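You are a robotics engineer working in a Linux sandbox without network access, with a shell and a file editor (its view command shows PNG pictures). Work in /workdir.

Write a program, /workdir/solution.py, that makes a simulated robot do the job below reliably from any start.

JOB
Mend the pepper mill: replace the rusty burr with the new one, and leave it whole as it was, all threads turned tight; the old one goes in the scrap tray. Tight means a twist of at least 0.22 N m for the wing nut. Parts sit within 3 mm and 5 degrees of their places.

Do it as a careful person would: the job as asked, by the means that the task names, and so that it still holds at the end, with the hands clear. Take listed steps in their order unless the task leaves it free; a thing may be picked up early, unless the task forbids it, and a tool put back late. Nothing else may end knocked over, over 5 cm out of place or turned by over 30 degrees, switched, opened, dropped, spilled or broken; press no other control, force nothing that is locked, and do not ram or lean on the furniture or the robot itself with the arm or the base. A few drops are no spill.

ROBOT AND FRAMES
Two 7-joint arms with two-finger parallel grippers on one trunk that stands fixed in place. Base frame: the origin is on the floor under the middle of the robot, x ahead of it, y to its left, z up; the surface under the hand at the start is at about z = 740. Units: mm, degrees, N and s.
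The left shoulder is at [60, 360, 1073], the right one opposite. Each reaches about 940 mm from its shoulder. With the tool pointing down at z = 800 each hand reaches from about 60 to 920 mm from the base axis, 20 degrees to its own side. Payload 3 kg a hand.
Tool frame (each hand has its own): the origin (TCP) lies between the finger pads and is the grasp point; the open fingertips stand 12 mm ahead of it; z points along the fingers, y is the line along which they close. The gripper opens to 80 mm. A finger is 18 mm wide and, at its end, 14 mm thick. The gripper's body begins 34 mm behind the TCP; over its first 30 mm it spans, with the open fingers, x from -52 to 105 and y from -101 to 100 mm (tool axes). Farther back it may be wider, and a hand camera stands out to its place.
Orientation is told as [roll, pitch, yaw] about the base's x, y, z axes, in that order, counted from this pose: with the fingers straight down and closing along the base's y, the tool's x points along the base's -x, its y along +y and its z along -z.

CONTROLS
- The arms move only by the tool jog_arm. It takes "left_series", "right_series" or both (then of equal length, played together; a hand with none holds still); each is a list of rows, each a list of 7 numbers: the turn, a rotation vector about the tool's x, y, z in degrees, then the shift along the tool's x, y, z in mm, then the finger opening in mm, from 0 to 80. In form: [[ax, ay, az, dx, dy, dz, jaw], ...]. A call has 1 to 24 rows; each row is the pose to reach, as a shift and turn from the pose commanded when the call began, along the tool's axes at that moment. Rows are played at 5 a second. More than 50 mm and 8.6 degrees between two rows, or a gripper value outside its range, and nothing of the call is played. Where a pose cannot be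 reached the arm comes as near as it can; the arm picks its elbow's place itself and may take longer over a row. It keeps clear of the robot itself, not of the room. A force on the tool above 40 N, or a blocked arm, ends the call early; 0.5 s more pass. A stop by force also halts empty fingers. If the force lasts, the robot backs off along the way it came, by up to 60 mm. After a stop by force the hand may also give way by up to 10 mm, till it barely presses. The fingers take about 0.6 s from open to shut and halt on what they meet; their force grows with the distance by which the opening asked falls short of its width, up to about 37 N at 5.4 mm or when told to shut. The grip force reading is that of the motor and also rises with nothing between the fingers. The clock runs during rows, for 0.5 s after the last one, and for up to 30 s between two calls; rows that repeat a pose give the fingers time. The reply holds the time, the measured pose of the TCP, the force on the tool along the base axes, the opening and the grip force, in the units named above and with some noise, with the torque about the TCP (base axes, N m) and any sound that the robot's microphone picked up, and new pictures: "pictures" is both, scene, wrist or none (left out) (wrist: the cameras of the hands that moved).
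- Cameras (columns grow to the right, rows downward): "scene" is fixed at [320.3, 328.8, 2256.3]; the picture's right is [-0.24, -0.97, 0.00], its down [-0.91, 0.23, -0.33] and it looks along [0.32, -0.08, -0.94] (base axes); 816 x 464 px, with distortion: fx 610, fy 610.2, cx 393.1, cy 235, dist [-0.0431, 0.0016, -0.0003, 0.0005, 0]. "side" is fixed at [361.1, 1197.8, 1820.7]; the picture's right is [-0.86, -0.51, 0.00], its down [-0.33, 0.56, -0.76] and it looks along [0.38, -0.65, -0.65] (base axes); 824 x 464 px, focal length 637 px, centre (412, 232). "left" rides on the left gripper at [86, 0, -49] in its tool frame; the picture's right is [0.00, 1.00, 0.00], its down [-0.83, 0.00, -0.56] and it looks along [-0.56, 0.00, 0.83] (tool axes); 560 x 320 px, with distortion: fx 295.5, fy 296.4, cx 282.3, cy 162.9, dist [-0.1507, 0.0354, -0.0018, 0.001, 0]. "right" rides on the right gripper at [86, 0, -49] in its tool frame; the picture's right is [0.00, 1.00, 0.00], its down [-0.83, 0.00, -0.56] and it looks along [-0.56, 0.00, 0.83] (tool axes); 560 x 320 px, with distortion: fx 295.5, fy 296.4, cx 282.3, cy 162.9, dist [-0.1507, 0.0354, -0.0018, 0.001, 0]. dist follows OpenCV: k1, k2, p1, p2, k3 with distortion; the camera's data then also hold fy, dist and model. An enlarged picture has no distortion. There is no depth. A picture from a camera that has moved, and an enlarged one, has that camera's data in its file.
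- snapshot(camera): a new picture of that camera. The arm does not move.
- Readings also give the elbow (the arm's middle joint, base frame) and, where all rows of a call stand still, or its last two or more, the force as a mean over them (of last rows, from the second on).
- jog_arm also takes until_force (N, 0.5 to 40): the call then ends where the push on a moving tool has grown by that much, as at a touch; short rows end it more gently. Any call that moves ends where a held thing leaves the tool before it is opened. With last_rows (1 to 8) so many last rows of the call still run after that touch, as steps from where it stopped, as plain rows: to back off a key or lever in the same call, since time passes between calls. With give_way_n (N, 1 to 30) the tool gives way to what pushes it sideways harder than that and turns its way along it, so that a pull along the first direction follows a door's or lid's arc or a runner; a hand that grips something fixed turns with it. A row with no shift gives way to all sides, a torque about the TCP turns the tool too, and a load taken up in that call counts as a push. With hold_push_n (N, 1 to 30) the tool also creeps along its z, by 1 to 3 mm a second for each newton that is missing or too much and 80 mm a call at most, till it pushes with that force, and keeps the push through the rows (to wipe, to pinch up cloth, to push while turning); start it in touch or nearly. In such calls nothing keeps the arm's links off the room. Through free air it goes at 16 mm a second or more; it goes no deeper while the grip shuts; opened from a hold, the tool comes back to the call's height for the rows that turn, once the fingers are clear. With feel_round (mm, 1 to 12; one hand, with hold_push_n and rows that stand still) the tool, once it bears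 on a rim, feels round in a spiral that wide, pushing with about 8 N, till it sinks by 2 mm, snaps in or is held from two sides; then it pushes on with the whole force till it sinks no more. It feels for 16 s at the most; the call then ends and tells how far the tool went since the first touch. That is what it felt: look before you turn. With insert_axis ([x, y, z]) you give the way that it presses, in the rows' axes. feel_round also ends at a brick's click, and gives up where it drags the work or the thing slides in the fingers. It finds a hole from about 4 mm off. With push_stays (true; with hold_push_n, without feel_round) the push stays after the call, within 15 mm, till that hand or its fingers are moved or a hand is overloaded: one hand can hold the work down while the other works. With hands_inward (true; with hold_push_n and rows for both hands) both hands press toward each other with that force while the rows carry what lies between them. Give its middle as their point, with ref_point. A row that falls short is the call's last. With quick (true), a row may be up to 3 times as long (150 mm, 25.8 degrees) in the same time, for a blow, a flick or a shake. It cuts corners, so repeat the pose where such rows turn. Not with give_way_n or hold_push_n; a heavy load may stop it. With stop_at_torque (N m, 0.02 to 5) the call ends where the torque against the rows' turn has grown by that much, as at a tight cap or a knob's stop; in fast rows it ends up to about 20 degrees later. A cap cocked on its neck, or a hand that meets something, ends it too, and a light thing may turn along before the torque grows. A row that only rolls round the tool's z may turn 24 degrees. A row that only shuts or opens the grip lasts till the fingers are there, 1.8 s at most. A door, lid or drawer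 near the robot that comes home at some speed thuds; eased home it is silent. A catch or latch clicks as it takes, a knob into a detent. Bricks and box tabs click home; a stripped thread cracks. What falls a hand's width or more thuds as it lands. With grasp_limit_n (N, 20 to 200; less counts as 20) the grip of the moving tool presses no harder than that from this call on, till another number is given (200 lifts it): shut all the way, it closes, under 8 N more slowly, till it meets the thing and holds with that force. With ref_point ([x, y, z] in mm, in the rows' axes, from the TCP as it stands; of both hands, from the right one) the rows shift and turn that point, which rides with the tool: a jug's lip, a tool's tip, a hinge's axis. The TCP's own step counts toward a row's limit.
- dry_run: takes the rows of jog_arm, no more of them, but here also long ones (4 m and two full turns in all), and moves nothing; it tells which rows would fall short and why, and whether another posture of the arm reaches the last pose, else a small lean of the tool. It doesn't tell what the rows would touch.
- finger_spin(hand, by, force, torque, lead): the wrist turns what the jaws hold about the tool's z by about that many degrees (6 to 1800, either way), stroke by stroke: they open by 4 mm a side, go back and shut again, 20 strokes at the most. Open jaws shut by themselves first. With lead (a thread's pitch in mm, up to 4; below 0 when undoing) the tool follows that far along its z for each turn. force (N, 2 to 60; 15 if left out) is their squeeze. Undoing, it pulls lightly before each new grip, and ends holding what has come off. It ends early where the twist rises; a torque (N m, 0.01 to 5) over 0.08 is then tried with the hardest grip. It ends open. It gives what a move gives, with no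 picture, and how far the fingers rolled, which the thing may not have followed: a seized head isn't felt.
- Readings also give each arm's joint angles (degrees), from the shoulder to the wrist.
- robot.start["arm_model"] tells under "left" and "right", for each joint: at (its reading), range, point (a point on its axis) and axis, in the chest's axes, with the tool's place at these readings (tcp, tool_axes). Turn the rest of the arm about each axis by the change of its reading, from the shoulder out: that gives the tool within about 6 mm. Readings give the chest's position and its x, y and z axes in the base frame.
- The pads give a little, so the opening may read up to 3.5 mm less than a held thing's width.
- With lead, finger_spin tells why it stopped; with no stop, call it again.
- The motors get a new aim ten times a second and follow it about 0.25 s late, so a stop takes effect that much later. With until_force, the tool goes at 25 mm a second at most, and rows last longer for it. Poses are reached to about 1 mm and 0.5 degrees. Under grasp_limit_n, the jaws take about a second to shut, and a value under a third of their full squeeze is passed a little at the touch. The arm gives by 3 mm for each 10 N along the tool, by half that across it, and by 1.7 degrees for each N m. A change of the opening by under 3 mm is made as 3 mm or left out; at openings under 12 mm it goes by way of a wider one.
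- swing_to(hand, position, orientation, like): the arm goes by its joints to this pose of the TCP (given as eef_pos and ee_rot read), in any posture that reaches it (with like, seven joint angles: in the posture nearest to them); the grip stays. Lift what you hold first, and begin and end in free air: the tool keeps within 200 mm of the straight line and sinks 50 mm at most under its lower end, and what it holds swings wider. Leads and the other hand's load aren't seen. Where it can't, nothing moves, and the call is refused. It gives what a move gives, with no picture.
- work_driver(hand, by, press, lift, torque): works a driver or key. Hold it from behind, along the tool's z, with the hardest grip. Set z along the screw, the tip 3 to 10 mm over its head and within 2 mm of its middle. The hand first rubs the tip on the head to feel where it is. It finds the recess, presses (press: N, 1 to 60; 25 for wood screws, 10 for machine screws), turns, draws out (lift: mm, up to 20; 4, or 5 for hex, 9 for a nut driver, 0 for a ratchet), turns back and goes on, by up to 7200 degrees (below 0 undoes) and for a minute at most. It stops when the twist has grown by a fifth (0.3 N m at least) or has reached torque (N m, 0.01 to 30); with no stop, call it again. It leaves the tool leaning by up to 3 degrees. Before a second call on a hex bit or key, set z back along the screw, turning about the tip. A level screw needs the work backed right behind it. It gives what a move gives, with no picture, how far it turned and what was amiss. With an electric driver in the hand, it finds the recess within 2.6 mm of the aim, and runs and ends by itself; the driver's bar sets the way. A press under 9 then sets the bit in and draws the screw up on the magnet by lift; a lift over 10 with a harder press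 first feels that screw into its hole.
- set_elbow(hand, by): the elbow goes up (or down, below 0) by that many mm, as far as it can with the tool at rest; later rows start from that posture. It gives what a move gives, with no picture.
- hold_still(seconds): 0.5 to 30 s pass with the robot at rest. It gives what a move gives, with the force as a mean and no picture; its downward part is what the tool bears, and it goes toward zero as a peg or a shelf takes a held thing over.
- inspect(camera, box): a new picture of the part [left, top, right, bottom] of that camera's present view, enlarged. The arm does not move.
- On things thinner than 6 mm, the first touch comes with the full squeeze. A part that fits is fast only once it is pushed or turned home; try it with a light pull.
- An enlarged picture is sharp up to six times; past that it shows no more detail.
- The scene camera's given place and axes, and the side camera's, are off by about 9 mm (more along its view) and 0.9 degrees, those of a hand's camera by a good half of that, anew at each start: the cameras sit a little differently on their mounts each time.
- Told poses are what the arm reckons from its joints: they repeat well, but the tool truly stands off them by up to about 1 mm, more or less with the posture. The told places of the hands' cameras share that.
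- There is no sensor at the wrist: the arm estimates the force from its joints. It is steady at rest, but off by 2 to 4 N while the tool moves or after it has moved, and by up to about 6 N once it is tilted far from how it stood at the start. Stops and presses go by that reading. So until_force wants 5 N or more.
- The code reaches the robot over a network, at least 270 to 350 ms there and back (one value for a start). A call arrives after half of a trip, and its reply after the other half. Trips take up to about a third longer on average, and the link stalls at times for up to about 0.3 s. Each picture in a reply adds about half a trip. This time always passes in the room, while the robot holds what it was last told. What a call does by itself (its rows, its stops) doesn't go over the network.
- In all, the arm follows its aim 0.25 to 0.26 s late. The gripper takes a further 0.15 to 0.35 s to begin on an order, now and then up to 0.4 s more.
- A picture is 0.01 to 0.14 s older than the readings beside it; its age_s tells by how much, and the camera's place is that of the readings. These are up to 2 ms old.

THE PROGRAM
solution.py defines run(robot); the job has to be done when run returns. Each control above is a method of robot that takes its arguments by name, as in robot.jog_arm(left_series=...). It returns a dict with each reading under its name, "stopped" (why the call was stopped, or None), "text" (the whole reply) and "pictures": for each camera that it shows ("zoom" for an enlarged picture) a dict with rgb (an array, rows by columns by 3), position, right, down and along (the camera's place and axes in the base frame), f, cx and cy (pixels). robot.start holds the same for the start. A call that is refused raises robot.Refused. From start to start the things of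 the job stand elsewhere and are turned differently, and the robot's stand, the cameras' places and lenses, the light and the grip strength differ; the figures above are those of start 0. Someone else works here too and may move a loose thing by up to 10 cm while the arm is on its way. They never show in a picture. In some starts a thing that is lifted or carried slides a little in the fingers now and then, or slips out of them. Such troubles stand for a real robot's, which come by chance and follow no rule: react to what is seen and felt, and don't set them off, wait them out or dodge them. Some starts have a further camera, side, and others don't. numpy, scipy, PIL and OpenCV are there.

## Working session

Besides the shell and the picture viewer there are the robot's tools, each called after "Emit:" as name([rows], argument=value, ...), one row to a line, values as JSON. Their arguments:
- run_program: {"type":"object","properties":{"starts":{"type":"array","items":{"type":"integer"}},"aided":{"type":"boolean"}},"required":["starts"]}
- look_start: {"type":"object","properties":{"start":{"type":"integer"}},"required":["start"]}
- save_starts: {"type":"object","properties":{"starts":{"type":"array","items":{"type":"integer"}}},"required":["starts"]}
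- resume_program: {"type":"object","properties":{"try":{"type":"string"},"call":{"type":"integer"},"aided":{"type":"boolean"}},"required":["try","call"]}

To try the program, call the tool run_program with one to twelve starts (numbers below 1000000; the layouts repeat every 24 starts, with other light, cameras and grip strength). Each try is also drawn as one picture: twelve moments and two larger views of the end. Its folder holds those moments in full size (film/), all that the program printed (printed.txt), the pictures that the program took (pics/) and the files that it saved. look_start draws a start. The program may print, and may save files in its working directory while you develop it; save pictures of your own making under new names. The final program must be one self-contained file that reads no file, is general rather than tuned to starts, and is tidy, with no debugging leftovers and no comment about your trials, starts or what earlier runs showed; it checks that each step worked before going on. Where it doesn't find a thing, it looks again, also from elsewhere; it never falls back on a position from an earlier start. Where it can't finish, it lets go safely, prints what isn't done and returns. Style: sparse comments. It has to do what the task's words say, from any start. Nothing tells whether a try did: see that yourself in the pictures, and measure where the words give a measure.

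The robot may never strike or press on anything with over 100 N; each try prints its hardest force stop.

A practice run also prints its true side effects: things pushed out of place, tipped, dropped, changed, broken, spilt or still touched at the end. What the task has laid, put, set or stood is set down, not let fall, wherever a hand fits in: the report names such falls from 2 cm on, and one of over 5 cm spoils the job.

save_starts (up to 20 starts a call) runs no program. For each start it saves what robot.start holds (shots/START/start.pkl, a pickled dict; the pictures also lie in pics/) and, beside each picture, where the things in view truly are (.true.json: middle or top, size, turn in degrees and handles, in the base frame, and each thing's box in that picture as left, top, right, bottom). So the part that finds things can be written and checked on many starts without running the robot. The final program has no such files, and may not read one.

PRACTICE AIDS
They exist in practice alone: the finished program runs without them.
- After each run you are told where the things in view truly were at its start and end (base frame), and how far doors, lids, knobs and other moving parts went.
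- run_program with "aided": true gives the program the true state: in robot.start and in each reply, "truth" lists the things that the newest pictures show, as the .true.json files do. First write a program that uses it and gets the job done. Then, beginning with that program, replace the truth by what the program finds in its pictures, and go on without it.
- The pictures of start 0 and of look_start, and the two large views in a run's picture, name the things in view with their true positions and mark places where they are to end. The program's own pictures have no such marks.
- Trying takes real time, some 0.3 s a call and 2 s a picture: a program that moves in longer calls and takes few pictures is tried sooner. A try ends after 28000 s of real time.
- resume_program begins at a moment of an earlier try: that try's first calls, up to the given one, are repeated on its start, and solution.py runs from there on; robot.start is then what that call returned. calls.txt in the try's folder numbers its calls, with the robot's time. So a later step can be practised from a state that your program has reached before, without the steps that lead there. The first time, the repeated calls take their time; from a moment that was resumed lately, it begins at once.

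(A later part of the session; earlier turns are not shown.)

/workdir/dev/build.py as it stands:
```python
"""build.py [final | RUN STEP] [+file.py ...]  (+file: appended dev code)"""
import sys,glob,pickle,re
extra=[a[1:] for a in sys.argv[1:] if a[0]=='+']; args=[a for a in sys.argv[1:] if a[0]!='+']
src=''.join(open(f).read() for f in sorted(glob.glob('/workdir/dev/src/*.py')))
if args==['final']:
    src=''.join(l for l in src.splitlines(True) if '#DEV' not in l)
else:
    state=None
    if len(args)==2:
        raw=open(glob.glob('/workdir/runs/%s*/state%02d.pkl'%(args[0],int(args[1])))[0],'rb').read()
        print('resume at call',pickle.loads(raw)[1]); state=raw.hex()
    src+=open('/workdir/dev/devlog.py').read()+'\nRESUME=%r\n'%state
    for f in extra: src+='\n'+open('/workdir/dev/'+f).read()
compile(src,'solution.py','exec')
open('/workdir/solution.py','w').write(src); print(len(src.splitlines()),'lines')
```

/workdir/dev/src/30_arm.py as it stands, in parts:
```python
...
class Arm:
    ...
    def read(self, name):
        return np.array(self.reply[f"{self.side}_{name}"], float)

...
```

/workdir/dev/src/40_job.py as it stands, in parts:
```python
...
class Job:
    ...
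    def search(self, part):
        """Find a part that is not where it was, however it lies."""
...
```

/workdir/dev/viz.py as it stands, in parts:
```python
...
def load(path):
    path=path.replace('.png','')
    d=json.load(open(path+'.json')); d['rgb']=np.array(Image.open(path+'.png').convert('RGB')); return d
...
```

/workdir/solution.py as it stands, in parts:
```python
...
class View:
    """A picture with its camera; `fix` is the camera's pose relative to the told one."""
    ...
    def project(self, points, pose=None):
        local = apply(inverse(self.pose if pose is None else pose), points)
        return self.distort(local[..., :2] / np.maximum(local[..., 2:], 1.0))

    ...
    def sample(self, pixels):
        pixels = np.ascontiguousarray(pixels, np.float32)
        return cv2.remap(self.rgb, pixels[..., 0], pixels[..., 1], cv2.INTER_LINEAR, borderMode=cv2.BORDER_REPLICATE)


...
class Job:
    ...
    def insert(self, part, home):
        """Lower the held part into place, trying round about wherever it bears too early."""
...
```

View /workdir/runs/053_start7/film.png

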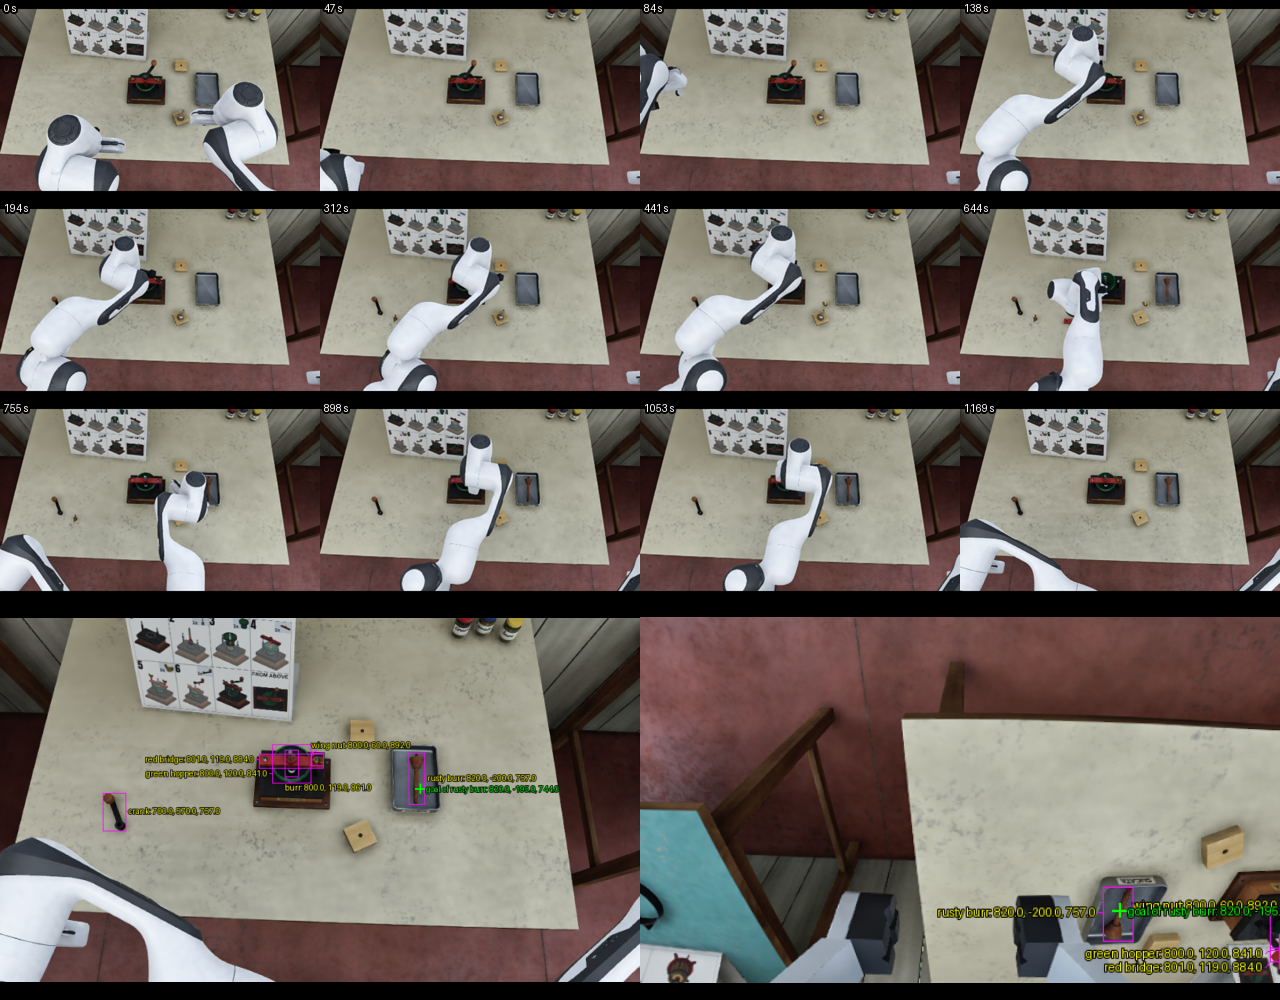

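```bash
cd /workdir && cat > dev/rearrstat.py <<'E'
import glob,re,sys
for d in sorted(glob.glob('/workdir/runs/0[3-9]*')):
    if len(sys.argv)>1 and not any(a in d for a in sys.argv[1:]): continue
    try: L=open(d+'/log.txt').read().splitlines()
    except: continue
    for i,l in enumerate(L):
        m=re.search(r'rearrange (wing nut|crank|bridge|hopper|rusty burr|new burr) (T?\[.*?\]) (left|right) (T?\[.*?\]) (\S+) ',l)
        if not m: continue
        out=[]
        for k in L[i+1:i+60]:
            if ' rearrange ' in k or '=====' in k: break
            if ' clasp ' in k: out.append('gap '+re.search(r'clasp \D+ (\S+)',k)[1])
            if ' missed ' in k: out.append('MISSED')
            if 'SLIPPED' in k: out.append('SLIPPED'+re.search(r'\[.*?\|',k)[0])
            if 'BLOCKED' in k: out.append('BLOCKED')
            if 'set down' in k: out.append('down')
            if ' examine ' in k and out: out.append('-> tilt '+k.split()[-2]); break
        print(d[-12:],m[1],re.search(r'\[(.*?)\|',m[2])[1],'w',m[5],' '.join(out))
E
python dev/rearrstat.py | sort -k2,2 -s | cut -c1-150; cat dev/inject.py
```

```text
s/033_start6 bridge 799.7 119.9 881.5  w 23.60 gap 24.00 SLIPPED[680.2 275.0 1003.2 | -> tilt 1.51
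/035_start11 bridge 626.8 173.8 762.4  w 23.60 gap 23.80 SLIPPED[626.2 174.2 775.4 | -> tilt 179.82
/035_start11 bridge 625.2 174.3 762.4  w 23.60 gap 23.80 SLIPPED[592.0 282.7 1006.2 | -> tilt 2.75
/035_start11 bridge 595.2 383.2 740.4  w 23.70 gap 23.80 SLIPPED[616.8 297.5 945.3 | -> tilt 0.25
/037_start10 bridge 620.5 115.5 752.2  w 23.70 gap 23.80 down -> tilt 1.18
s/040_start8 bridge 614.7 249.8 753.0  w 23.70 gap 23.80 down -> tilt 0.11
/042_start65 bridge 542.5 241.5 753.1  w 23.70 gap 23.70 SLIPPED[542.5 242.8 970.7 | -> tilt 1.21
/047_start50 bridge 666.5 221.1 740.9  w 23.70 gap 23.70 SLIPPED[667.0 220.5 766.2 | -> tilt 4.63
/047_start50 bridge 674.0 220.3 740.9  w 23.70 gap 23.70 SLIPPED[673.5 220.3 850.1 | -> tilt 3.97
/047_start50 bridge 674.8 220.2 740.9  w 23.70 gap 23.30 down -> tilt 2.97
/048_start54 bridge 674.7 215.8 740.5  w 23.70 gap 23.70 down -> tilt 1.79
/043_start49 crank 787.5 290.0 752.6  w 25 gap 23.40 down -> tilt 0.50
/051_start54 crank 631.3 513.6 752.9  w 25 gap 23.70 SLIPPED[662.5 601.3 937.0 | -> tilt 85.55
/051_start54 crank 600.9 654.5 752.0  w 25 gap 23.50 down -> tilt 0.14
/051_start66 crank 644.9 323.0 753.4  w 25 MISSED -> tilt 91.46
/051_start66 crank 644.8 322.8 753.6  w 25 gap 23.80 SLIPPED[662.9 559.1 834.5 | -> tilt 90.22
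/051_start66 crank 624.7 608.6 753.0  w 25 MISSED -> tilt 90.99
/051_start66 crank 664.7 584.9 753.3  w 25 gap 23.80 down -> tilt 0.26
/052_start22 crank 547.9 425.7 750.4  w 25 gap 23.70 down -> tilt 0.73
/053_start22 crank 645.6 545.0 751.4  w 25 gap 23.70 SLIPPED[644.7 498.5 946.0 | -> tilt 0.68
/053_start54 crank 715.4 249.7 756.8  w 23.50 gap 23.70 down -> tilt 0.16
s/034_start7 hopper 760.7 312.3 766.6  w 4.10 gap 3.40 down -> tilt 0.11
s/037_start0 hopper 752.4 401.6 767.3  w 4.10 gap 3.00 SLIPPED[745.5 422.2 956.7 | -> tilt 179.77
s/037_start0 hopper 764.5 537.1 804.8  w 56 gap 55.10 BLOCKED down
s/037_start0 hopper 611.5 51.9 769.8  w 4.10 
s/037_start0 hopper 614.9 52.9 765.9  w 4.10 gap 2.60 SLIPPED[614.7 53.7 980.8 | -> tilt 0.35
s/037_start0 hopper 648.3 73.6 767.1  w 4.10 gap 3.00 SLIPPED[781.2 302.5 781.5 | -> tilt 0.44
/037_start12 hopper 711.9 94.3 767.0  w 4.10 MISSED -> tilt 70.43
/037_start12 hopper 711.7 94.1 767.1  w 4.10 MISSED -> tilt 70.45
/037_start12 hopper 711.0 92.9 767.2  w 4.10 gap 3.10 down -> tilt 0.22
s/037_start5 hopper 744.2 265.2 804.3  w 56 gap 56.00 SLIPPED[744.3 265.3 931.0 | -> tilt 179.63
s/037_start5 hopper 755.3 270.5 804.3  w 56 gap 55.60 BLOCKED
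s/037_start8 hopper 602.6 279.9 814.1  w 56 gap 55.10 BLOCKED
/040_start10 hopper 776.8 434.1 766.8  w 7.00 gap 7.00 down -> tilt 0.26
s/040_start4 hopper 798.4 266.6 766.6  w 7.00 gap 6.70 down -> tilt 0.15
/041_start10 hopper 560.3 224.2 803.9  w 56 gap 55.80 down -> tilt 70.67
/041_start10 hopper 785.5 337.5 766.8  w 7.00 gap 7.40 down -> tilt 0.15
/041_start11 hopper 763.6 486.4 766.5  w 7.00 gap 7.20 down -> tilt 0.31
s/041_start3 hopper 782.0 306.4 741.1  w 7.00 
s/041_start3 hopper 785.9 311.6 741.1  w 7.00 gap 6.70 down -> tilt 0.13
s/041_start4 hopper 764.7 488.7 766.9  w 7.00 gap 7.50 down -> tilt 0.25
s/041_start8 hopper 724.0 495.5 767.7  w 7.00 gap 6.80 down -> tilt 0.31
/051_start63 hopper 780.2 335.6 766.7  w 7.00 gap 7.00 down -> tilt 0.11
/052_start22 hopper 702.2 229.3 765.2  w 7.00 gap 7.40 down -> tilt 0.96
/035_start10 new burr 717.7 -127.5 766.0  w 11.80 gap 11.30 down -> tilt 97.83
/037_start12 new burr 724.4 6.3 763.9  w 11.80 gap 11.50 down -> tilt 96.23
s/033_start1 rusty burr 800.7 120.3 790.3  w 11.80 gap 11.60 down -> tilt 98.46
s/033_start7 rusty burr 791.7 -227.4 758.9  w 11.80 gap 11.50 SLIPPED[792.0 -226.5 841.9 | -> tilt 78.10
s/033_start7 rusty burr 801.1 -231.9 760.5  w 11.80 gap 11.30 down -> tilt 96.52
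s/035_start3 rusty burr 781.3 -179.0 765.3  w 11.80 gap 11.60 down -> tilt 98.16
s/033_start7 wing nut 704.7 213.6 740.3  w 36.50 gap 35.50 down -> tilt 0.25
s/033_start7 wing nut 720.5 412.7 754.1  w 16.31 
/034_start13 wing nut 693.1 -0.3 740.8  w 18.17 gap 14.60 down -> tilt 0.72
/035_start11 wing nut 697.6 595.7 749.5  w 33.38 BLOCKED MISSED -> tilt 96.23
s/037_start0 wing nut 689.5 325.9 749.8  w 35.32 gap 34.40 down -> tilt 0.14
/037_start10 wing nut 842.0 187.4 811.3  w 35.60 
/037_start10 wing nut 842.7 186.7 811.0  w 36.12 
/037_start10 wing nut 843.8 186.8 809.7  w 18.16 gap 14.80 down -> tilt 0.84
s/037_start4 wing nut 754.8 71.0 807.9  w 33.85 gap 13.90 down -> tilt 0.40
/041_start17 wing nut 690.5 187.1 750.9  w 35.95 MISSED -> tilt 97.67
/041_start17 wing nut 713.6 174.0 751.1  w 30.94 gap 14.90 down -> tilt 0.14
s/041_start2 wing nut 778.8 106.0 815.7  w 31.29 gap 29.60 down -> tilt 0.19
s/041_start3 wing nut 777.3 315.1 751.4  w 16.50 
s/041_start3 wing nut 774.6 313.4 750.0  w 35.94 gap 8.70 down -> tilt 0.52
s/041_start8 wing nut 657.9 402.5 750.3  w 35.78 gap 34.30 down -> tilt 1.03
/042_start63 wing nut 659.2 414.7 750.6  w 35.96 gap 12.90 SLIPPED[647.2 436.6 949.8 | -> tilt 179.62
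/042_start63 wing nut 631.9 552.1 762.3  w 36.50 gap 34.80 down -> tilt 94.86
/042_start63 wing nut 642.1 483.0 750.5  w 35.91 gap 9.20 down -> tilt 0.41
/042_start65 wing nut 684.1 368.0 750.1  w 35.72 gap 34.10 down -> tilt 0.28
/046_start56 wing nut 646.1 443.7 750.8  w 35.32 gap 34.20 SLIPPED[645.2 442.6 910.6 | -> tilt 0.11
/046_start56 wing nut 659.8 317.6 741.6  w 36.50 gap 35.60 down -> tilt 0.12
/051_start60 wing nut 618.6 -4.9 749.6  w 35.67 gap 33.90 down -> tilt 0.65
s/053_start7 wing nut 728.3 -81.5 749.1  w 35.91 gap 34.70 SLIPPED[728.3 -82.0 940.6 | -> tilt 59.46
s/053_start7 wing nut 700.4 -82.4 747.9  w 26.67 gap 14.80 SLIPPED[637.7 386.9 924.2 | -> tilt 0.45
# DEV: let go of carried parts at random, to practise the recovery
import time as _time
INJECT = dict(rate=1 / 70, most=5)
_rng = np.random.default_rng(int(_time.time() * 1000) % 2 ** 31)
_Base = Logged


class Logged(_Base):
    drops = 0

    def jog_arm(self, **kw):
        plain = _Base.__getattr__(self, "jog_arm")
        side = "left" if "left_series" in kw else "right"
        rows, job = kw[side + "_series"], self.__dict__.get("job")
        held = [p for p in job.parts if p.arm is not None and p.arm.side == side] if job else []
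        if (held and held[0].arm.holding and len(kw) == 1 and len(rows) >= 3 and all(r[6] == 0 for r in rows)
                and np.linalg.norm(rows[-1][3:6]) > 18 and Logged.drops < INJECT["most"]
                and INJECT.get("only", "") in held[0].name and _rng.random() < INJECT["rate"] * len(rows)):
            k = int(_rng.integers(1, len(rows)))
            Logged.drops += 1
            plain(**{side + "_series": rows[:k]})
            note("INJECT " + held[0].name)
            jaw = float(held[0].arm.gap + 8)
            plain(**{side + "_series": [[0, 0, 0, 0, 0, 0, jaw]] * 3})
            return plain(**{side + "_series": [[0, 0, 0, 0, 0, 0, 0]] * 3})
        return plain(**kw)
```

```bash
cd /workdir && cat dev/src/10_shapes.py; awk '$1>=288 && $1<=320' runs/053_start7/trace.txt | cut -c1-190
```

```text
# ---------------------------------------------------------------- shapes

class Solid:
    """A convex piece of a part, in the part's frame."""

    def __init__(self, colour, points):
        hull = ConvexHull(points)
        self.colour, self.volume = colour, hull.volume
        self.points = hull.points[hull.vertices]
        self.planes = np.unique(hull.equations.round(5), axis=0)

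    def distance(self, points):
        return (points @ self.planes[:, :3].T + self.planes[:, 3]).max(axis=1)

    def met_at(self, eye, ends):
        """Where the rays from the eye enter the solid (1 at their ends), or infinity."""
        rate = (ends - eye) @ self.planes[:, :3].T
        with np.errstate(divide="ignore", invalid="ignore"):
            t = -(self.planes[:, :3] @ eye + self.planes[:, 3]) / rate
        enter = np.where(rate < 0, t, -np.inf).max(axis=1)
        leave = np.where(rate >= 0, t, np.inf).min(axis=1)
        return np.where((enter < leave) & (leave > 0), enter, np.inf)


def turned(colour, profile, x=0.0, sides=36):
    a = (np.arange(sides) + 0.5) * 2 * np.pi / sides
    return Solid(colour, [(x + r * c, r * s, z) for z, r in profile for c, s in zip(np.cos(a), np.sin(a))])


def slab(colour, xs, ys, zs):
    return Solid(colour, [(x, y, z) for x in xs for y in ys for z in zs])


def plate(colour, outline, half):
    return Solid(colour, [(x, y, z) for x, z in outline for y in (-half, half)])


def burr_solids(colour):
    return [turned(colour, [(0, 2), (2.7, 4), (15, 4)]), turned(colour, [(15, 19), (17, 19), (41, 9.8)]),
            turned(colour, [(40, 6), (118, 6)]), turned(colour, [(118, 5.4), (136, 5.4)], sides=12)]


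def fingers(gap):
    return [Solid(None, [(x, side * (gap / 2 + y), z) for z, half, back in ((12, 8, 14), (5, 9.5, 16), (-34, 10, 28))
                         for x in (-half, half) for y in (0.3, back)]) for side in (-1, 1)]


WING = [(6, 1), (15.8, 7.2), (18.4, 17.2), (16.2, 20.6), (11.1, 20.6), (7.1, 12)]
NUT = [turned("brass", [(0, 9), (11.1, 7.8)]), plate("brass", WING, 1.7),
       plate("brass", [(-x, z) for x, z in WING], 1.7)]
CRANK = [turned("black", [(0, 11.5), (13.8, 11.5)]), slab("black", (0, 81.5), (-6.8, 6.8), (0, 5)),
         turned("rust", [(10, 8), (15.6, 12.5), (29.6, 12.5), (32.6, 10.7)], x=74),
         turned("black", [(5, 6.5), (10, 6.5)], x=74, sides=12)]
BRIDGE = [slab("red", (-74, 74), (-11.8, 11.8), (0, 9.9)), turned("red", [(9.9, 11.9), (22, 11.9)])]
HOPPER = [turned("green", [(0, 28), (30.3, 28)]), turned("green", [(30.3, 28), (50.2, 46), (63.8, 46)], sides=48)]
BLOCK = [slab("wood", (-32, 32), (-32, 32), (0, 20))]
TRAY = [Solid("grey", [(sx * (77 + r * np.cos(a)), sy * (47.5 + r * np.sin(a)), z) for z, r in ((0, 11), (27.6, 12.5))
                       for sx in (-1, 1) for sy in (-1, 1) for a in np.linspace(0, np.pi / 2, 5)])]
TRAY_WALLS = [slab("grey", (-88, 88), (-58, 58), (0, 4)),
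              *[slab("grey", (side * 86, side * 90), (-60, 60), (0, 28)) for side in (-1, 1)],
              *[slab("grey", (-90, 90), (side * 56, side * 60), (0, 28)) for side in (-1, 1)]]
BASE = [slab("rust", (-98, 98), (-70, 70), (0, 11)), slab("labelled", (-80, 80), (-58, 58), (11, 52)),
        slab("black", (-80, 80), (-60, 60), (52, 68)), turned("black", [(68, 33.8), (74, 33.8)]),
        *[turned(colour, profile, x=x, sides=12) for x in (-60, 60)
          for colour, profile in (("black", [(68, 6), (132, 6)]), ("steel", [(132, 4), (156, 4)]))]]


def moved(solids, pose):
    return [Solid(solid.colour, apply(pose, solid.points)) for solid in solids]


def corners_of(solids):
    return np.concatenate([solid.points for solid in solids])


def middle_of(solids):
    return (corners_of(solids).min(axis=0) + corners_of(solids).max(axis=0)) / 2


def lowest(solids, pose):
    return apply(pose, corners_of(solids))[:, 2].min()


def length_of(solids):
    return np.ptp(corners_of(solids), axis=0).max()


TOP = moved(BRIDGE, frame(132 * UP)) + moved(HOPPER, frame(68 * UP))
STOCK = BLOCK + moved(burr_solids(None), frame(5 * UP))


def lattice(xs, ys, zs, step=9.0):
    axes = [np.linspace(a, b, int(np.ceil((b - a) / step)) + 1) for a, b in (xs, ys, zs)]
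    return np.stack(np.meshgrid(*axes), axis=-1).reshape(-1, 3)


def filling(solids):
    corners = corners_of(solids)
    points = lattice(*zip(corners.min(axis=0), corners.max(axis=0)), 2.0)
    return points[np.any([solid.distance(points) < 0.5 for solid in solids], axis=0)]


HAND = np.concatenate([lattice((-20, 20), (-101, 101), (-100, -34)), lattice((-52, -20), (-25, 25), (-100, -45)),
                       lattice((20, 70), (-10, 10), (-90, -60)), lattice((68, 103), (-22, 22), (-90, -53)),
                       lattice((-45, 45), (-45, 45), (-210, -100), 12.0)])


def finger_points(gap):
    finger = np.concatenate([lattice((-9, 9), (0, 14), (0, 12), 5.0), lattice((-9, 9), (0, 22), (-34, 0), 7.0)])
    finger = finger + (0, gap / 2, 0)
    return np.concatenate([finger, finger * (1, -1, 1)])


def hand_points(gap):
    return np.concatenate([finger_points(gap), HAND])


def sag(tool, gap):
    """The height over the table that the tool's origin needs at its attitude."""
    return max(-(finger_points(gap) @ tool[2, :3]).min(), 3 - (HAND @ tool[2, :3]).min())


def clearance(points, obstacles):
    """The least distance from the points to the obstacles, counted up to 30 mm."""
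    least = 30.0
    for solids, pose in obstacles:
        local = apply(inverse(pose), points)
        for solid in solids:
            low, high = solid.points.min(axis=0) - 30, solid.points.max(axis=0) + 30
            near = local[np.all((local > low) & (local < high), axis=1)]
            if len(near):
                least = min(least, solid.distance(near).min())
    return least

288 724.9 jog_arm l [742.5, -85.1, 754.1] [0.9, 7.3, 170.8] F[-0.8, 1.0, 2.5] T[0.31, -0.04, 0.01] gap 52.0  J[-132, -82, 144, 40, 39, 58, -166]
289 726.2 jog_arm l [742.4, -85.1, 753.6] [0.5, 7.7, 170.9] F[-1.8, 1.6, 3.4] T[0.26, -0.09, 0.09] gap 52.0  J[-132, -82, 144, 40, 39, 58, -165]
290 727.5 jog_arm l [742.4, -85.1, 753.6] [0.5, 7.7, 170.9] F[-1.7, 1.7, 3.4] T[0.27, -0.08, 0.07] gap 52.0  J[-132, -82, 144, 40, 39, 58, -165]
291 729.7 jog_arm l [742.1, -86.2, 753.8] [0.8, 8.0, 170.7] F[1.1, -0.5, 3.5] T[0.2, -0.06, 0.01] gap 34.7  J[-132, -82, 144, 41, 39, 57, -166]
292 731.3 jog_arm l [742.2, -85.9, 776.9] [0.9, 7.9, 170.8] F[0.2, -1.5, -1.7] T[0.26, 0.02, -0.19] gap 34.7  J[-130, -78, 143, 46, 39, 58, -167]
293 733.2 jog_arm l [742.5, -85.4, 945.1] [1.0, 7.8, 170.7] F[1.7, -1.9, -1.4] T[0.21, 0.16, 0.02] gap 0.0 stopped in row 6 (left hand): the held thing left the tool; the commanded pose is n
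294 734.9 hold_still l [742.4, -85.2, 945.4] [1.0, 7.9, 170.7] F[1.1, -2.1, -0.8] T[0.25, 0.13, -0.01] gap 0.0  J[-127, -64, 138, 49, 38, 70, -168]
295 736.5 jog_arm l [742.4, -85.2, 945.4] [1.0, 7.9, 170.7] F[1.0, -2.1, -0.6] T[0.25, 0.14, 0.0] gap 43.9  J[-127, -64, 138, 49, 38, 70, -168]
296 741.2 jog_arm l [558.3, 209.1, 1073.6] [0.6, 4.0, -94.8] F[-0.2, -1.2, -0.8] T[0.22, -0.08, -0.05] gap 43.9  J[-69, -32, 78, 122, 30, 68, -100]
297 744.9 jog_arm l [379.2, 499.9, 1099.1] [-0.3, -0.1, 0.3] F[0.5, -1.4, -0.4] T[0.32, -0.04, 0.06] gap 43.9  J[-80, -55, 45, 147, 36, 81, -56]
298 748.4 jog_arm r [669.5, -110.0, 1076.7] [0.1, 15.2, 22.4] F[1.1, 1.5, 2.2] T[-0.37, 0.17, 0.12] gap 35.6  J[-118, -52, 109, 68, 42, 104, -22]
299 749.5 jog_arm r [669.5, -110.1, 1076.9] [0.2, 15.1, 22.3] F[0.7, 1.3, 2.0] T[-0.33, 0.16, 0.06] gap 35.6  J[-117, -52, 109, 68, 43, 104, -22]
300 754.1 jog_arm r [697.7, -68.6, 853.8] [0.0, -0.2, -46.7] F[-0.2, 0.9, 1.6] T[-0.3, 0.17, 0.22] gap 35.6  J[-108, -70, 111, 86, 68, 72, 40]
301 755.2 jog_arm r [697.5, -68.6, 854.2] [0.0, -0.2, -46.7] F[-0.2, 0.8, 1.6] T[-0.3, 0.16, 0.23] gap 35.6  J[-108, -70, 111, 86, 68, 72, 40]
302 760.8 jog_arm r [718.2, -80.6, 855.2] [0.2, 15.1, 22.9] F[-0.8, -0.4, 1.2] T[-0.08, 0.17, 0.21] gap 35.6  J[-127, -72, 120, 60, 54, 90, -20]
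303 762.1 jog_arm r [718.1, -80.7, 855.4] [0.2, 15.1, 22.9] F[-0.7, -0.3, 1.2] T[-0.08, 0.17, 0.19] gap 35.6  J[-126, -72, 120, 60, 54, 90, -20]
304 766.7 jog_arm r [715.9, -102.6, 990.6] [-0.3, 0.1, 103.1] F[0.2, 0.6, 0.9] T[-0.32, 0.3, -0.04] gap 35.6  J[-116, -49, 119, 83, 44, 73, -104]
305 768.6 jog_arm r [714.4, -103.7, 853.7] [0.2, 0.0, 103.0] F[-1.3, 1.5, 1.7] T[-0.58, 0.06, -0.09] gap 35.6  J[-119, -59, 126, 86, 51, 62, -107]
306 769.7 jog_arm r [714.4, -103.8, 853.5] [0.2, 0.0, 103.0] F[-1.1, 1.7, 1.4] T[-0.6, 0.1, -0.09] gap 35.6  J[-119, -59, 126, 86, 51, 62, -107]
307 784.8 jog_arm r [379.6, -499.8, 1098.7] [-0.1, 0.0, -0.1] F[1.0, 0.7, 1.1] T[-0.09, 0.21, 0.01] gap 35.6  J[-80, -56, 45, 147, 36, 81, -57]
308 787.1 jog_arm l [570.5, 384.5, 1076.6] [0.4, 15.5, 2.7] F[-1.4, -0.8, -0.8] T[-0.06, -0.11, -0.2] gap 43.9  J[-105, -41, 86, 110, 34, 92, -28]
309 788.1 jog_arm l [570.3, 384.7, 1076.5] [0.4, 15.3, 2.6] F[-1.0, -0.9, -0.7] T[-0.03, -0.14, -0.15] gap 43.9  J[-105, -41, 86, 110, 34, 92, -28]
310 792.1 jog_arm l [643.0, 150.8, 1033.1] [0.2, 7.7, -93.3] F[0.9, 0.2, -0.8] T[-0.03, 0.22, 0.05] gap 43.9  J[-100, -35, 110, 103, 27, 68, -91]
311 797.1 jog_arm l [711.7, -84.9, 822.2] [0.2, 0.0, 169.9] F[0.5, -1.2, -0.5] T[0.18, 0.19, 0.03] gap 43.9  J[-127, -72, 139, 50, 42, 69, -169]
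312 798.2 jog_arm l [711.6, -85.1, 822.5] [0.2, 0.1, 169.9] F[0.6, -1.1, -0.5] T[0.15, 0.19, 0.01] gap 43.9  J[-127, -72, 139, 50, 42, 69, -169]
313 799.7 jog_arm l [711.7, -84.9, 795.4] [-0.2, 0.0, 169.0] F[0.7, -0.4, -0.3] T[0.12, 0.11, -0.01] gap 43.9  J[-128, -75, 140, 48, 42, 68, -170]
314 803.5 jog_arm l [711.7, -84.5, 761.7] [-0.2, 0.0, 169.0] F[-0.1, -0.6, -0.5] T[0.09, 0.06, 0.11] gap 43.9  J[-129, -80, 141, 44, 43, 66, -169]
315 805.5 jog_arm l [711.8, -84.5, 761.8] [-0.2, 0.0, 169.0] F[-0.2, -0.6, -0.3] T[0.08, 0.05, 0.09] gap 14.8  J[-129, -80, 141, 44, 43, 66, -169]
316 807.2 jog_arm l [711.9, -84.5, 786.3] [-0.2, 0.0, 169.0] F[0.9, -1.0, -1.1] T[0.14, 0.2, -0.19] gap 14.8  J[-128, -77, 140, 47, 43, 68, -169]
317 809.4 jog_arm l [711.9, -85.0, 966.9] [-0.2, 0.0, 169.0] F[0.5, -0.7, -1.4] T[0.15, 0.09, -0.16] gap 14.8  J[-128, -63, 137, 45, 38, 82, -168]
318 814.1 jog_arm l [638.2, 384.1, 942.3] [0.1, 52.1, -81.8] F[0.9, -1.1, -0.2] T[0.11, 0.24, 0.3] gap 0.0 stopped in row 20 (left hand): the held thing left the tool; the commanded pose is 
319 815.8 hold_still l [638.2, 384.1, 942.3] [0.1, 52.1, -81.9] F[0.9, -1.0, -0.3] T[0.1, 0.21, 0.26] gap 0.0  J[-103, -77, 99, 110, 27, 64, -94]
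320 817.6 jog_arm l [638.2, 384.1, 942.2] [0.1, 52.1, -81.9] F[0.9, -0.9, -0.3] T[0.1, 0.22, 0.27] gap 44.3  J[-103, -77, 99, 110, 27, 64, -94]
```

```bash
cd /workdir && cat > dev/dropstat.py <<'E'
import glob,re,sys,numpy as np
rows=[]; n=0
for d in sorted(glob.glob('/workdir/runs/0[3-9]*')):
    if not any(a in d[14:17] for a in sys.argv[1:]): continue
    try: L=open(d+'/log.txt').read().splitlines()
    except: continue
    n+=1
    for i,l in enumerate(L):
        m=re.search(r'SLIPPED (wing nut|crank|bridge|hopper|rusty burr|new burr) T?\[(\S+) (\S+) (\S+) ',l)
        if not m: continue
        p=np.array([float(x) for x in m.groups()[1:]]); q=None
        for k in L[i+1:]:
            e=re.search(r'examine '+m[1]+r' T?\[(\S+) (\S+) (\S+) .*?\] (\S+) (\S+) \[.*?\] (\S+)',k)
            if e and float(e[4])>0.1 and float(e[5])>0.25: q=np.array([float(x) for x in e.groups()[:3]]); t=float(e[6]); break
            if 'OUT OF' in k or 'LEFT FOR' in k: break
        rows.append((m[1],p[2],'%s at %s -> %s'%(d[14:],p.round().astype(int),'LOST' if q is None else '%s d%.0f t%.0f'%(q.round().astype(int),np.hypot(*(q-p)[:2]),t))))
print(n,'runs',len(rows),'slips')
for r in sorted(rows): print(r[0],r[2])
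E
python dev/dropstat.py 042 043 044 045 046 047 048 049 050 051 052 053
```

```text
97 runs 64 slips
bridge 051_start66 at [630 249 761] -> [634 250 741] d4 t1
bridge 052_start22 at [598 247 764] -> [599 248 738] d1 t0
bridge 048_start60 at [630 250 766] -> [632 250 741] d1 t4
bridge 047_start50 at [667 220 766] -> [674 220 740] d7 t5
bridge 048_start56 at [630 250 833] -> [630 250 742] d0 t1
bridge 043_start50 at [630 249 843] -> [629 249 741] d2 t4
bridge 047_start50 at [674 220 850] -> [675 220 740] d1 t4
bridge 053_start22 at [632 252 903] -> [631 253 740] d1 t3
bridge 047_start50 at [703 194 944] -> [666 221 740] d45 t4
bridge 048_start54 at [644 238 945] -> [675 216 741] d38 t1
bridge 042_start65 at [631 249 945] -> [542 242 753] d89 t90
bridge 053_start54 at [630 248 945] -> [632 248 742] d2 t1
bridge 042_start65 at [542 243 971] -> [685 289 741] d149 t1
crank 042_start63 at [669 550 780] -> [656 542 742] d15 t0
crank 051_start66 at [663 559 834] -> [625 609 752] d63 t90
crank 053_start22 at [667 555 867] -> [646 545 750] d24 t90
crank 043_start54 at [668 551 932] -> [586 500 741] d97 t0
crank 051_start54 at [667 550 932] -> [631 514 753] d51 t90
crank 051_start54 at [662 601 937] -> [601 654 752] d81 t86
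crank 052_start22 at [668 551 943] -> [595 478 738] d104 t0
crank 051_start60 at [726 359 944] -> [634 314 740] d103 t0
crank 052_start22 at [600 469 944] -> [548 426 749] d68 t88
crank 049_start56 at [732 339 944] -> [659 278 741] d95 t0
crank 051_start66 at [748 283 944] -> [645 323 752] d111 t91
crank 053_start54 at [783 174 944] -> [715 250 757] d102 t166
crank 043_start49 at [783 175 944] -> [788 290 754] d115 t91
crank 050_start56 at [689 488 945] -> [725 346 753] d146 t89
crank 052_start65 at [669 552 945] -> [589 490 740] d101 t0
crank 052_start54 at [702 440 945] -> [620 471 740] d88 t0
crank 052_start56 at [677 516 946] -> [603 432 741] d113 t1
crank 053_start22 at [645 498 946] -> [642 516 739] d18 t1
hopper 052_start22 at [782 303 779] -> [797 297 739] d16 t0
hopper 052_start54 at [780 304 781] -> [738 273 740] d52 t0
hopper 053_start5 at [801 119 843] -> [798 118 808] d3 t0
hopper 048_start60 at [801 121 844] -> [801 119 809] d1 t0
hopper 051_start63 at [782 302 849] -> [780 336 766] d34 t70
hopper 048_start56 at [799 121 868] -> [801 121 810] d2 t0
hopper 047_start54 at [800 119 896] -> [800 119 808] d1 t0
hopper 052_start22 at [795 300 931] -> [702 229 763] d116 t70
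hopper 047_start55 at [780 302 946] -> [742 291 741] d39 t0
wing nut 052_start54 at [640 388 765] -> [638 391 741] d3 t0
wing nut 044_start56 at [641 469 766] -> [641 469 740] d1 t0
wing nut 042_start68 at [639 390 850] -> [640 390 741] d0 t1
wing nut 052_start22 at [782 183 880] -> [801 181 879] d19 t1
wing nut 047_start53 at [803  50 892] -> [800  60 890] d11 t1
wing nut 048_start54 at [640 468 900] -> [638 470 740] d2 t0
wing nut 048_start54 at [641 389 904] -> [634 410 741] d23 t0
wing nut 046_start56 at [645 443 911] -> [660 318 741] d126 t0
wing nut 051_start53 at [800 180 914] -> [800 180 889] d0 t1
wing nut 053_start22 at [801 179 914] -> [801 179 889] d0 t0
wing nut 048_start54 at [633 411 921] -> [634 406 741] d5 t1
wing nut 053_start7 at [638 387 924] -> [639 469 740] d82 t0
wing nut 045_start56 at [639 469 934] -> [635 476 741] d8 t0
wing nut 053_start7 at [728 -82 941] -> [700 -82 749] d28 t59
wing nut 042_start65 at [687 383 944] -> [684 368 749] d15 t97
wing nut 053_start7 at [783  90 944] -> [728 -82 749] d180 t96
wing nut 051_start66 at [707 347 945] -> [684 390 739] d49 t0
wing nut 051_start60 at [770 118 945] -> [619  -5 748] d195 t95
wing nut 048_start54 at [700 266 945] -> [685 295 741] d33 t0
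wing nut 047_start49 at [646 376 946] -> [659 322 740] d56 t0
wing nut 048_start63 at [786 204 946] -> [801 178 891] d30 t1
wing nut 046_start56 at [700 362 946] -> [646 444 749] d98 t96
wing nut 042_start63 at [657 439 947] -> [659 415 750] d24 t96
wing nut 042_start63 at [647 437 950] -> [632 552 761] d117 t180
```

```bash
cd /workdir && ls shots | head -50 | tr '\n' ' '; sed -n 1,120p dev/src/20_vision.py
```

```text
0 1 10 1003 101 11 12 123456 13 14 15 16 17 18 19 2 20 202 21 22 23 24 25 3 4 5 5004 6 7 77777 8 9 
# ---------------------------------------------------------------- pictures

CONTRASTS = {
    "brass": ("black", "red", "green", "grey", "rust", "steel"),
    "red": ("black", "green", "grey", "wood", "steel"),
    "green": ("black", "red", "grey", "wood", "rust", "steel", "labelled"),
    "rust": ("black", "green", "grey"),
    "black": ("red", "wood"),
    "steel": ("black", "wood"),
}


def likeness(rgb, table, loose=False):
    """How much the pixels look like each colour (0 to 1), judged against the table's colour."""
    tone = np.log((rgb * (table.mean() / table) + 12) / (table.mean() + 12))
    warm, yellow, light = tone[..., 0] - tone[..., 1], tone[..., 1] - tone[..., 2], tone.max(axis=-1)
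    reddish, warmth = (0.12, 0.2) if loose else (0.55, 0.35)
    neutral = expit((0.12 - np.abs(warm)) / 0.04)
    dull = expit((-light - 0.24) / 0.04) * expit((0.08 - yellow) / 0.03)
    return {
        "red": expit((warm - yellow - reddish) / 0.06) * expit((warm - warmth) / 0.05),
        "green": expit((-warm - 0.17) / 0.04) * expit((yellow + 0.08) / 0.05),
        "brass": (expit((yellow - 0.3) / 0.06) * expit((yellow - np.minimum(warm + 0.1, 0.5)) / 0.05)
                  * expit(warm / 0.03)),
        "wood": expit((yellow - 0.17) / 0.04) * expit((0.33 - warm) / 0.04) * expit((warm - 0.05) / 0.03),
        "rust": expit((warm - 0.3) / 0.05) * expit((yellow - 0.05) / 0.06) * expit((warm - yellow + 0.1) / 0.06),
        "black": expit((-light - 0.85) / 0.12) * expit((0.25 - np.abs(warm)) / 0.06),
        "grey": np.maximum(expit((-yellow - 0.09) / 0.025), expit((-light - 0.55) / 0.08)) * neutral,
        "steel": np.maximum(expit((-yellow - 0.08) / 0.02), dull) * neutral * expit((light + 0.8) / 0.06),
        "table": expit((0.13 - np.hypot(warm, yellow)) / 0.02) * expit((light + 0.6) / 0.08),
    }


class View:
    """A picture with its camera; `fix` is the camera's pose relative to the told one."""

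    def __init__(self, picture, fix, tint=None):
        self.rgb = np.asarray(picture["rgb"], np.float32)
        self.told = np.eye(4)
        axes = np.array([picture["right"], picture["down"], picture["along"]], float).T
        self.told[:3, :3] = Rotation.from_matrix(axes).as_matrix()
        self.told[:3, 3] = picture["position"]
        self.pose = self.told @ fix
        self.focal = np.array([picture["f"], picture.get("fy", picture["f"])], float)
        self.centre = np.array([picture["cx"], picture["cy"]], float)
        self.dist = np.array(picture.get("dist", np.zeros(5)), float)
        self.size = np.array(self.rgb.shape[1::-1])
        self.fingers = []
        pixels = self.rgb[::4, ::4].reshape(-1, 3)
        pale = pixels[pixels.min(axis=1) > max(0.68 * pixels.max(axis=1).mean(), 40)]
        level = np.median(pale if len(pale) > 200 else pixels, axis=0) + 1
        self.table = (level if tint is None else tint * level.mean()).astype(np.float32)
        self.tint = self.table / self.table.mean()

    def distort(self, flat):
        k1, k2, p1, p2, k3 = self.dist
        x, y = flat[..., 0], flat[..., 1]
        r2 = x * x + y * y
        gain = 1 + r2 * (k1 + r2 * (k2 + r2 * k3))
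        bent = np.stack([x * gain + 2 * p1 * x * y + p2 * (r2 + 2 * x * x),
                         y * gain + 2 * p2 * x * y + p1 * (r2 + 2 * y * y)], axis=-1)
        return bent * self.focal + self.centre

    def project(self, points, pose=None):
        local = apply(inverse(self.pose if pose is None else pose), points)
        return self.distort(local[..., :2] / np.maximum(local[..., 2:], 1.0))

    def shows(self, pixels, margin=0):
        return np.all((pixels >= margin) & (pixels <= self.size - 1 - margin), axis=-1)

    def rays(self, pixels):
        """The lines of sight of pixels, in the base frame, one unit deep."""
        flat = (np.asarray(pixels, float) - self.centre) / self.focal
        for _ in range(6):
            flat = flat + (pixels - self.distort(flat)) / self.focal
        return flat @ self.pose[:3, :2].T + self.pose[:3, 2]

    def point(self, pixel, z):
        """The point at height z that a pixel shows."""
        ray = self.rays(pixel)
        return self.pose[:3, 3] + ray * (z - self.pose[2, 3]) / min(ray[2], -1e-3)

    def depth(self, point):
        return max((point - self.pose[:3, 3]) @ self.pose[:3, 2], 1.0)

    def scale(self, point):
        """Pixels per millimetre at a point."""
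        return self.focal[0] / self.depth(point)

    def sample(self, pixels):
        pixels = np.ascontiguousarray(pixels, np.float32)
        return cv2.remap(self.rgb, pixels[..., 0], pixels[..., 1], cv2.INTER_LINEAR, borderMode=cv2.BORDER_REPLICATE)


def outline(view, solids, pose, others=(), spacing=3.0):
    """Points on the visible outline of each colour: in the part's frame, with picture normals."""
    to_camera = inverse(view.pose) @ pose
    points, normals, owners = [], [], []
    for index, solid in enumerate(solids):
        local = apply(to_camera, solid.points)
        ahead = local[:, 2] > 5
        if solid.colour is None or ahead.sum() < 3:
            continue
        flat = local[ahead, :2] / local[ahead, 2:]
        ring = cv2.convexHull((flat * view.focal).astype(np.float32), returnPoints=False).ravel()
        ring = np.append(ring, ring[0])
        sides = np.diff(flat[ring], axis=0)
        run = np.append(0, np.cumsum(np.linalg.norm(sides, axis=1))) * view.focal[0]
        at = np.arange(spacing / 2, run[-1], max(spacing, run[-1] / 400))
        side = np.searchsorted(run, at) - 1
        share = ((at - run[side]) / np.diff(run)[side])[:, None]
        corners, depth = solid.points[ahead][ring], local[ahead, 2:][ring]
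        near, far = (1 - share) / depth[side], share / depth[side + 1]
        points.append((corners[side] * near + corners[side + 1] * far) / (near + far))
        normals.append(np.stack([sides[side, 1], -sides[side, 0]], axis=1))
        owners.append(np.full(len(at), index))
    if not points:
        return np.zeros((0, 3)), np.zeros((0, 2)), np.zeros(0, object)
    points, normals, owners = np.concatenate(points), np.concatenate(normals), np.concatenate(owners)
```

```bash
cd /workdir && python dev/build.py final >/dev/null && cp solution.py /tmp/sol_final_a.py && cat > /tmp/edge.py <<'E'
import sys,pickle,numpy as np,cv2
sys.path.insert(0,'/workdir')
from solution import *
tiles=[]
for s in (0,3,7,11,14,19):
    st=pickle.load(open('/workdir/shots/%d/start.pkl'%s,'rb'))
    v=View(st['pictures']['scene'],np.eye(4))
    xs=np.arange(1400,300,-3.); ys=np.arange(1100,-700,-3.)
    P=np.stack(np.meshgrid(xs,ys,indexing='ij')+[np.full((len(xs),len(ys)),740.)],-1) if False else np.stack([*np.meshgrid(xs,ys,indexing='ij'),np.full((len(xs),len(ys)),740.)],-1)
    im=v.sample(v.project(P)).astype(np.uint8).copy()
    for x in range(400,1400,100): 
        r=int((1400-x)/3); cv2.line(im,(0,r),(14,r),(255,255,0),1); cv2.putText(im,str(x),(16,r+4),0,0.35,(255,255,0),1)
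    for y in range(-600,1100,200):
        c=int((1100-y)/3); cv2.putText(im,str(y),(c,10),0,0.35,(255,0,255),1); cv2.line(im,(c,0),(c,20),(255,0,255),1)
    tiles.append(im)
im=np.vstack([np.hstack(tiles[i:i+2]) for i in (0,2,4)])
cv2.imwrite('/tmp/edge.png',im[...,::-1])
E
python /tmp/edge.py
```

```text
(no output)
```

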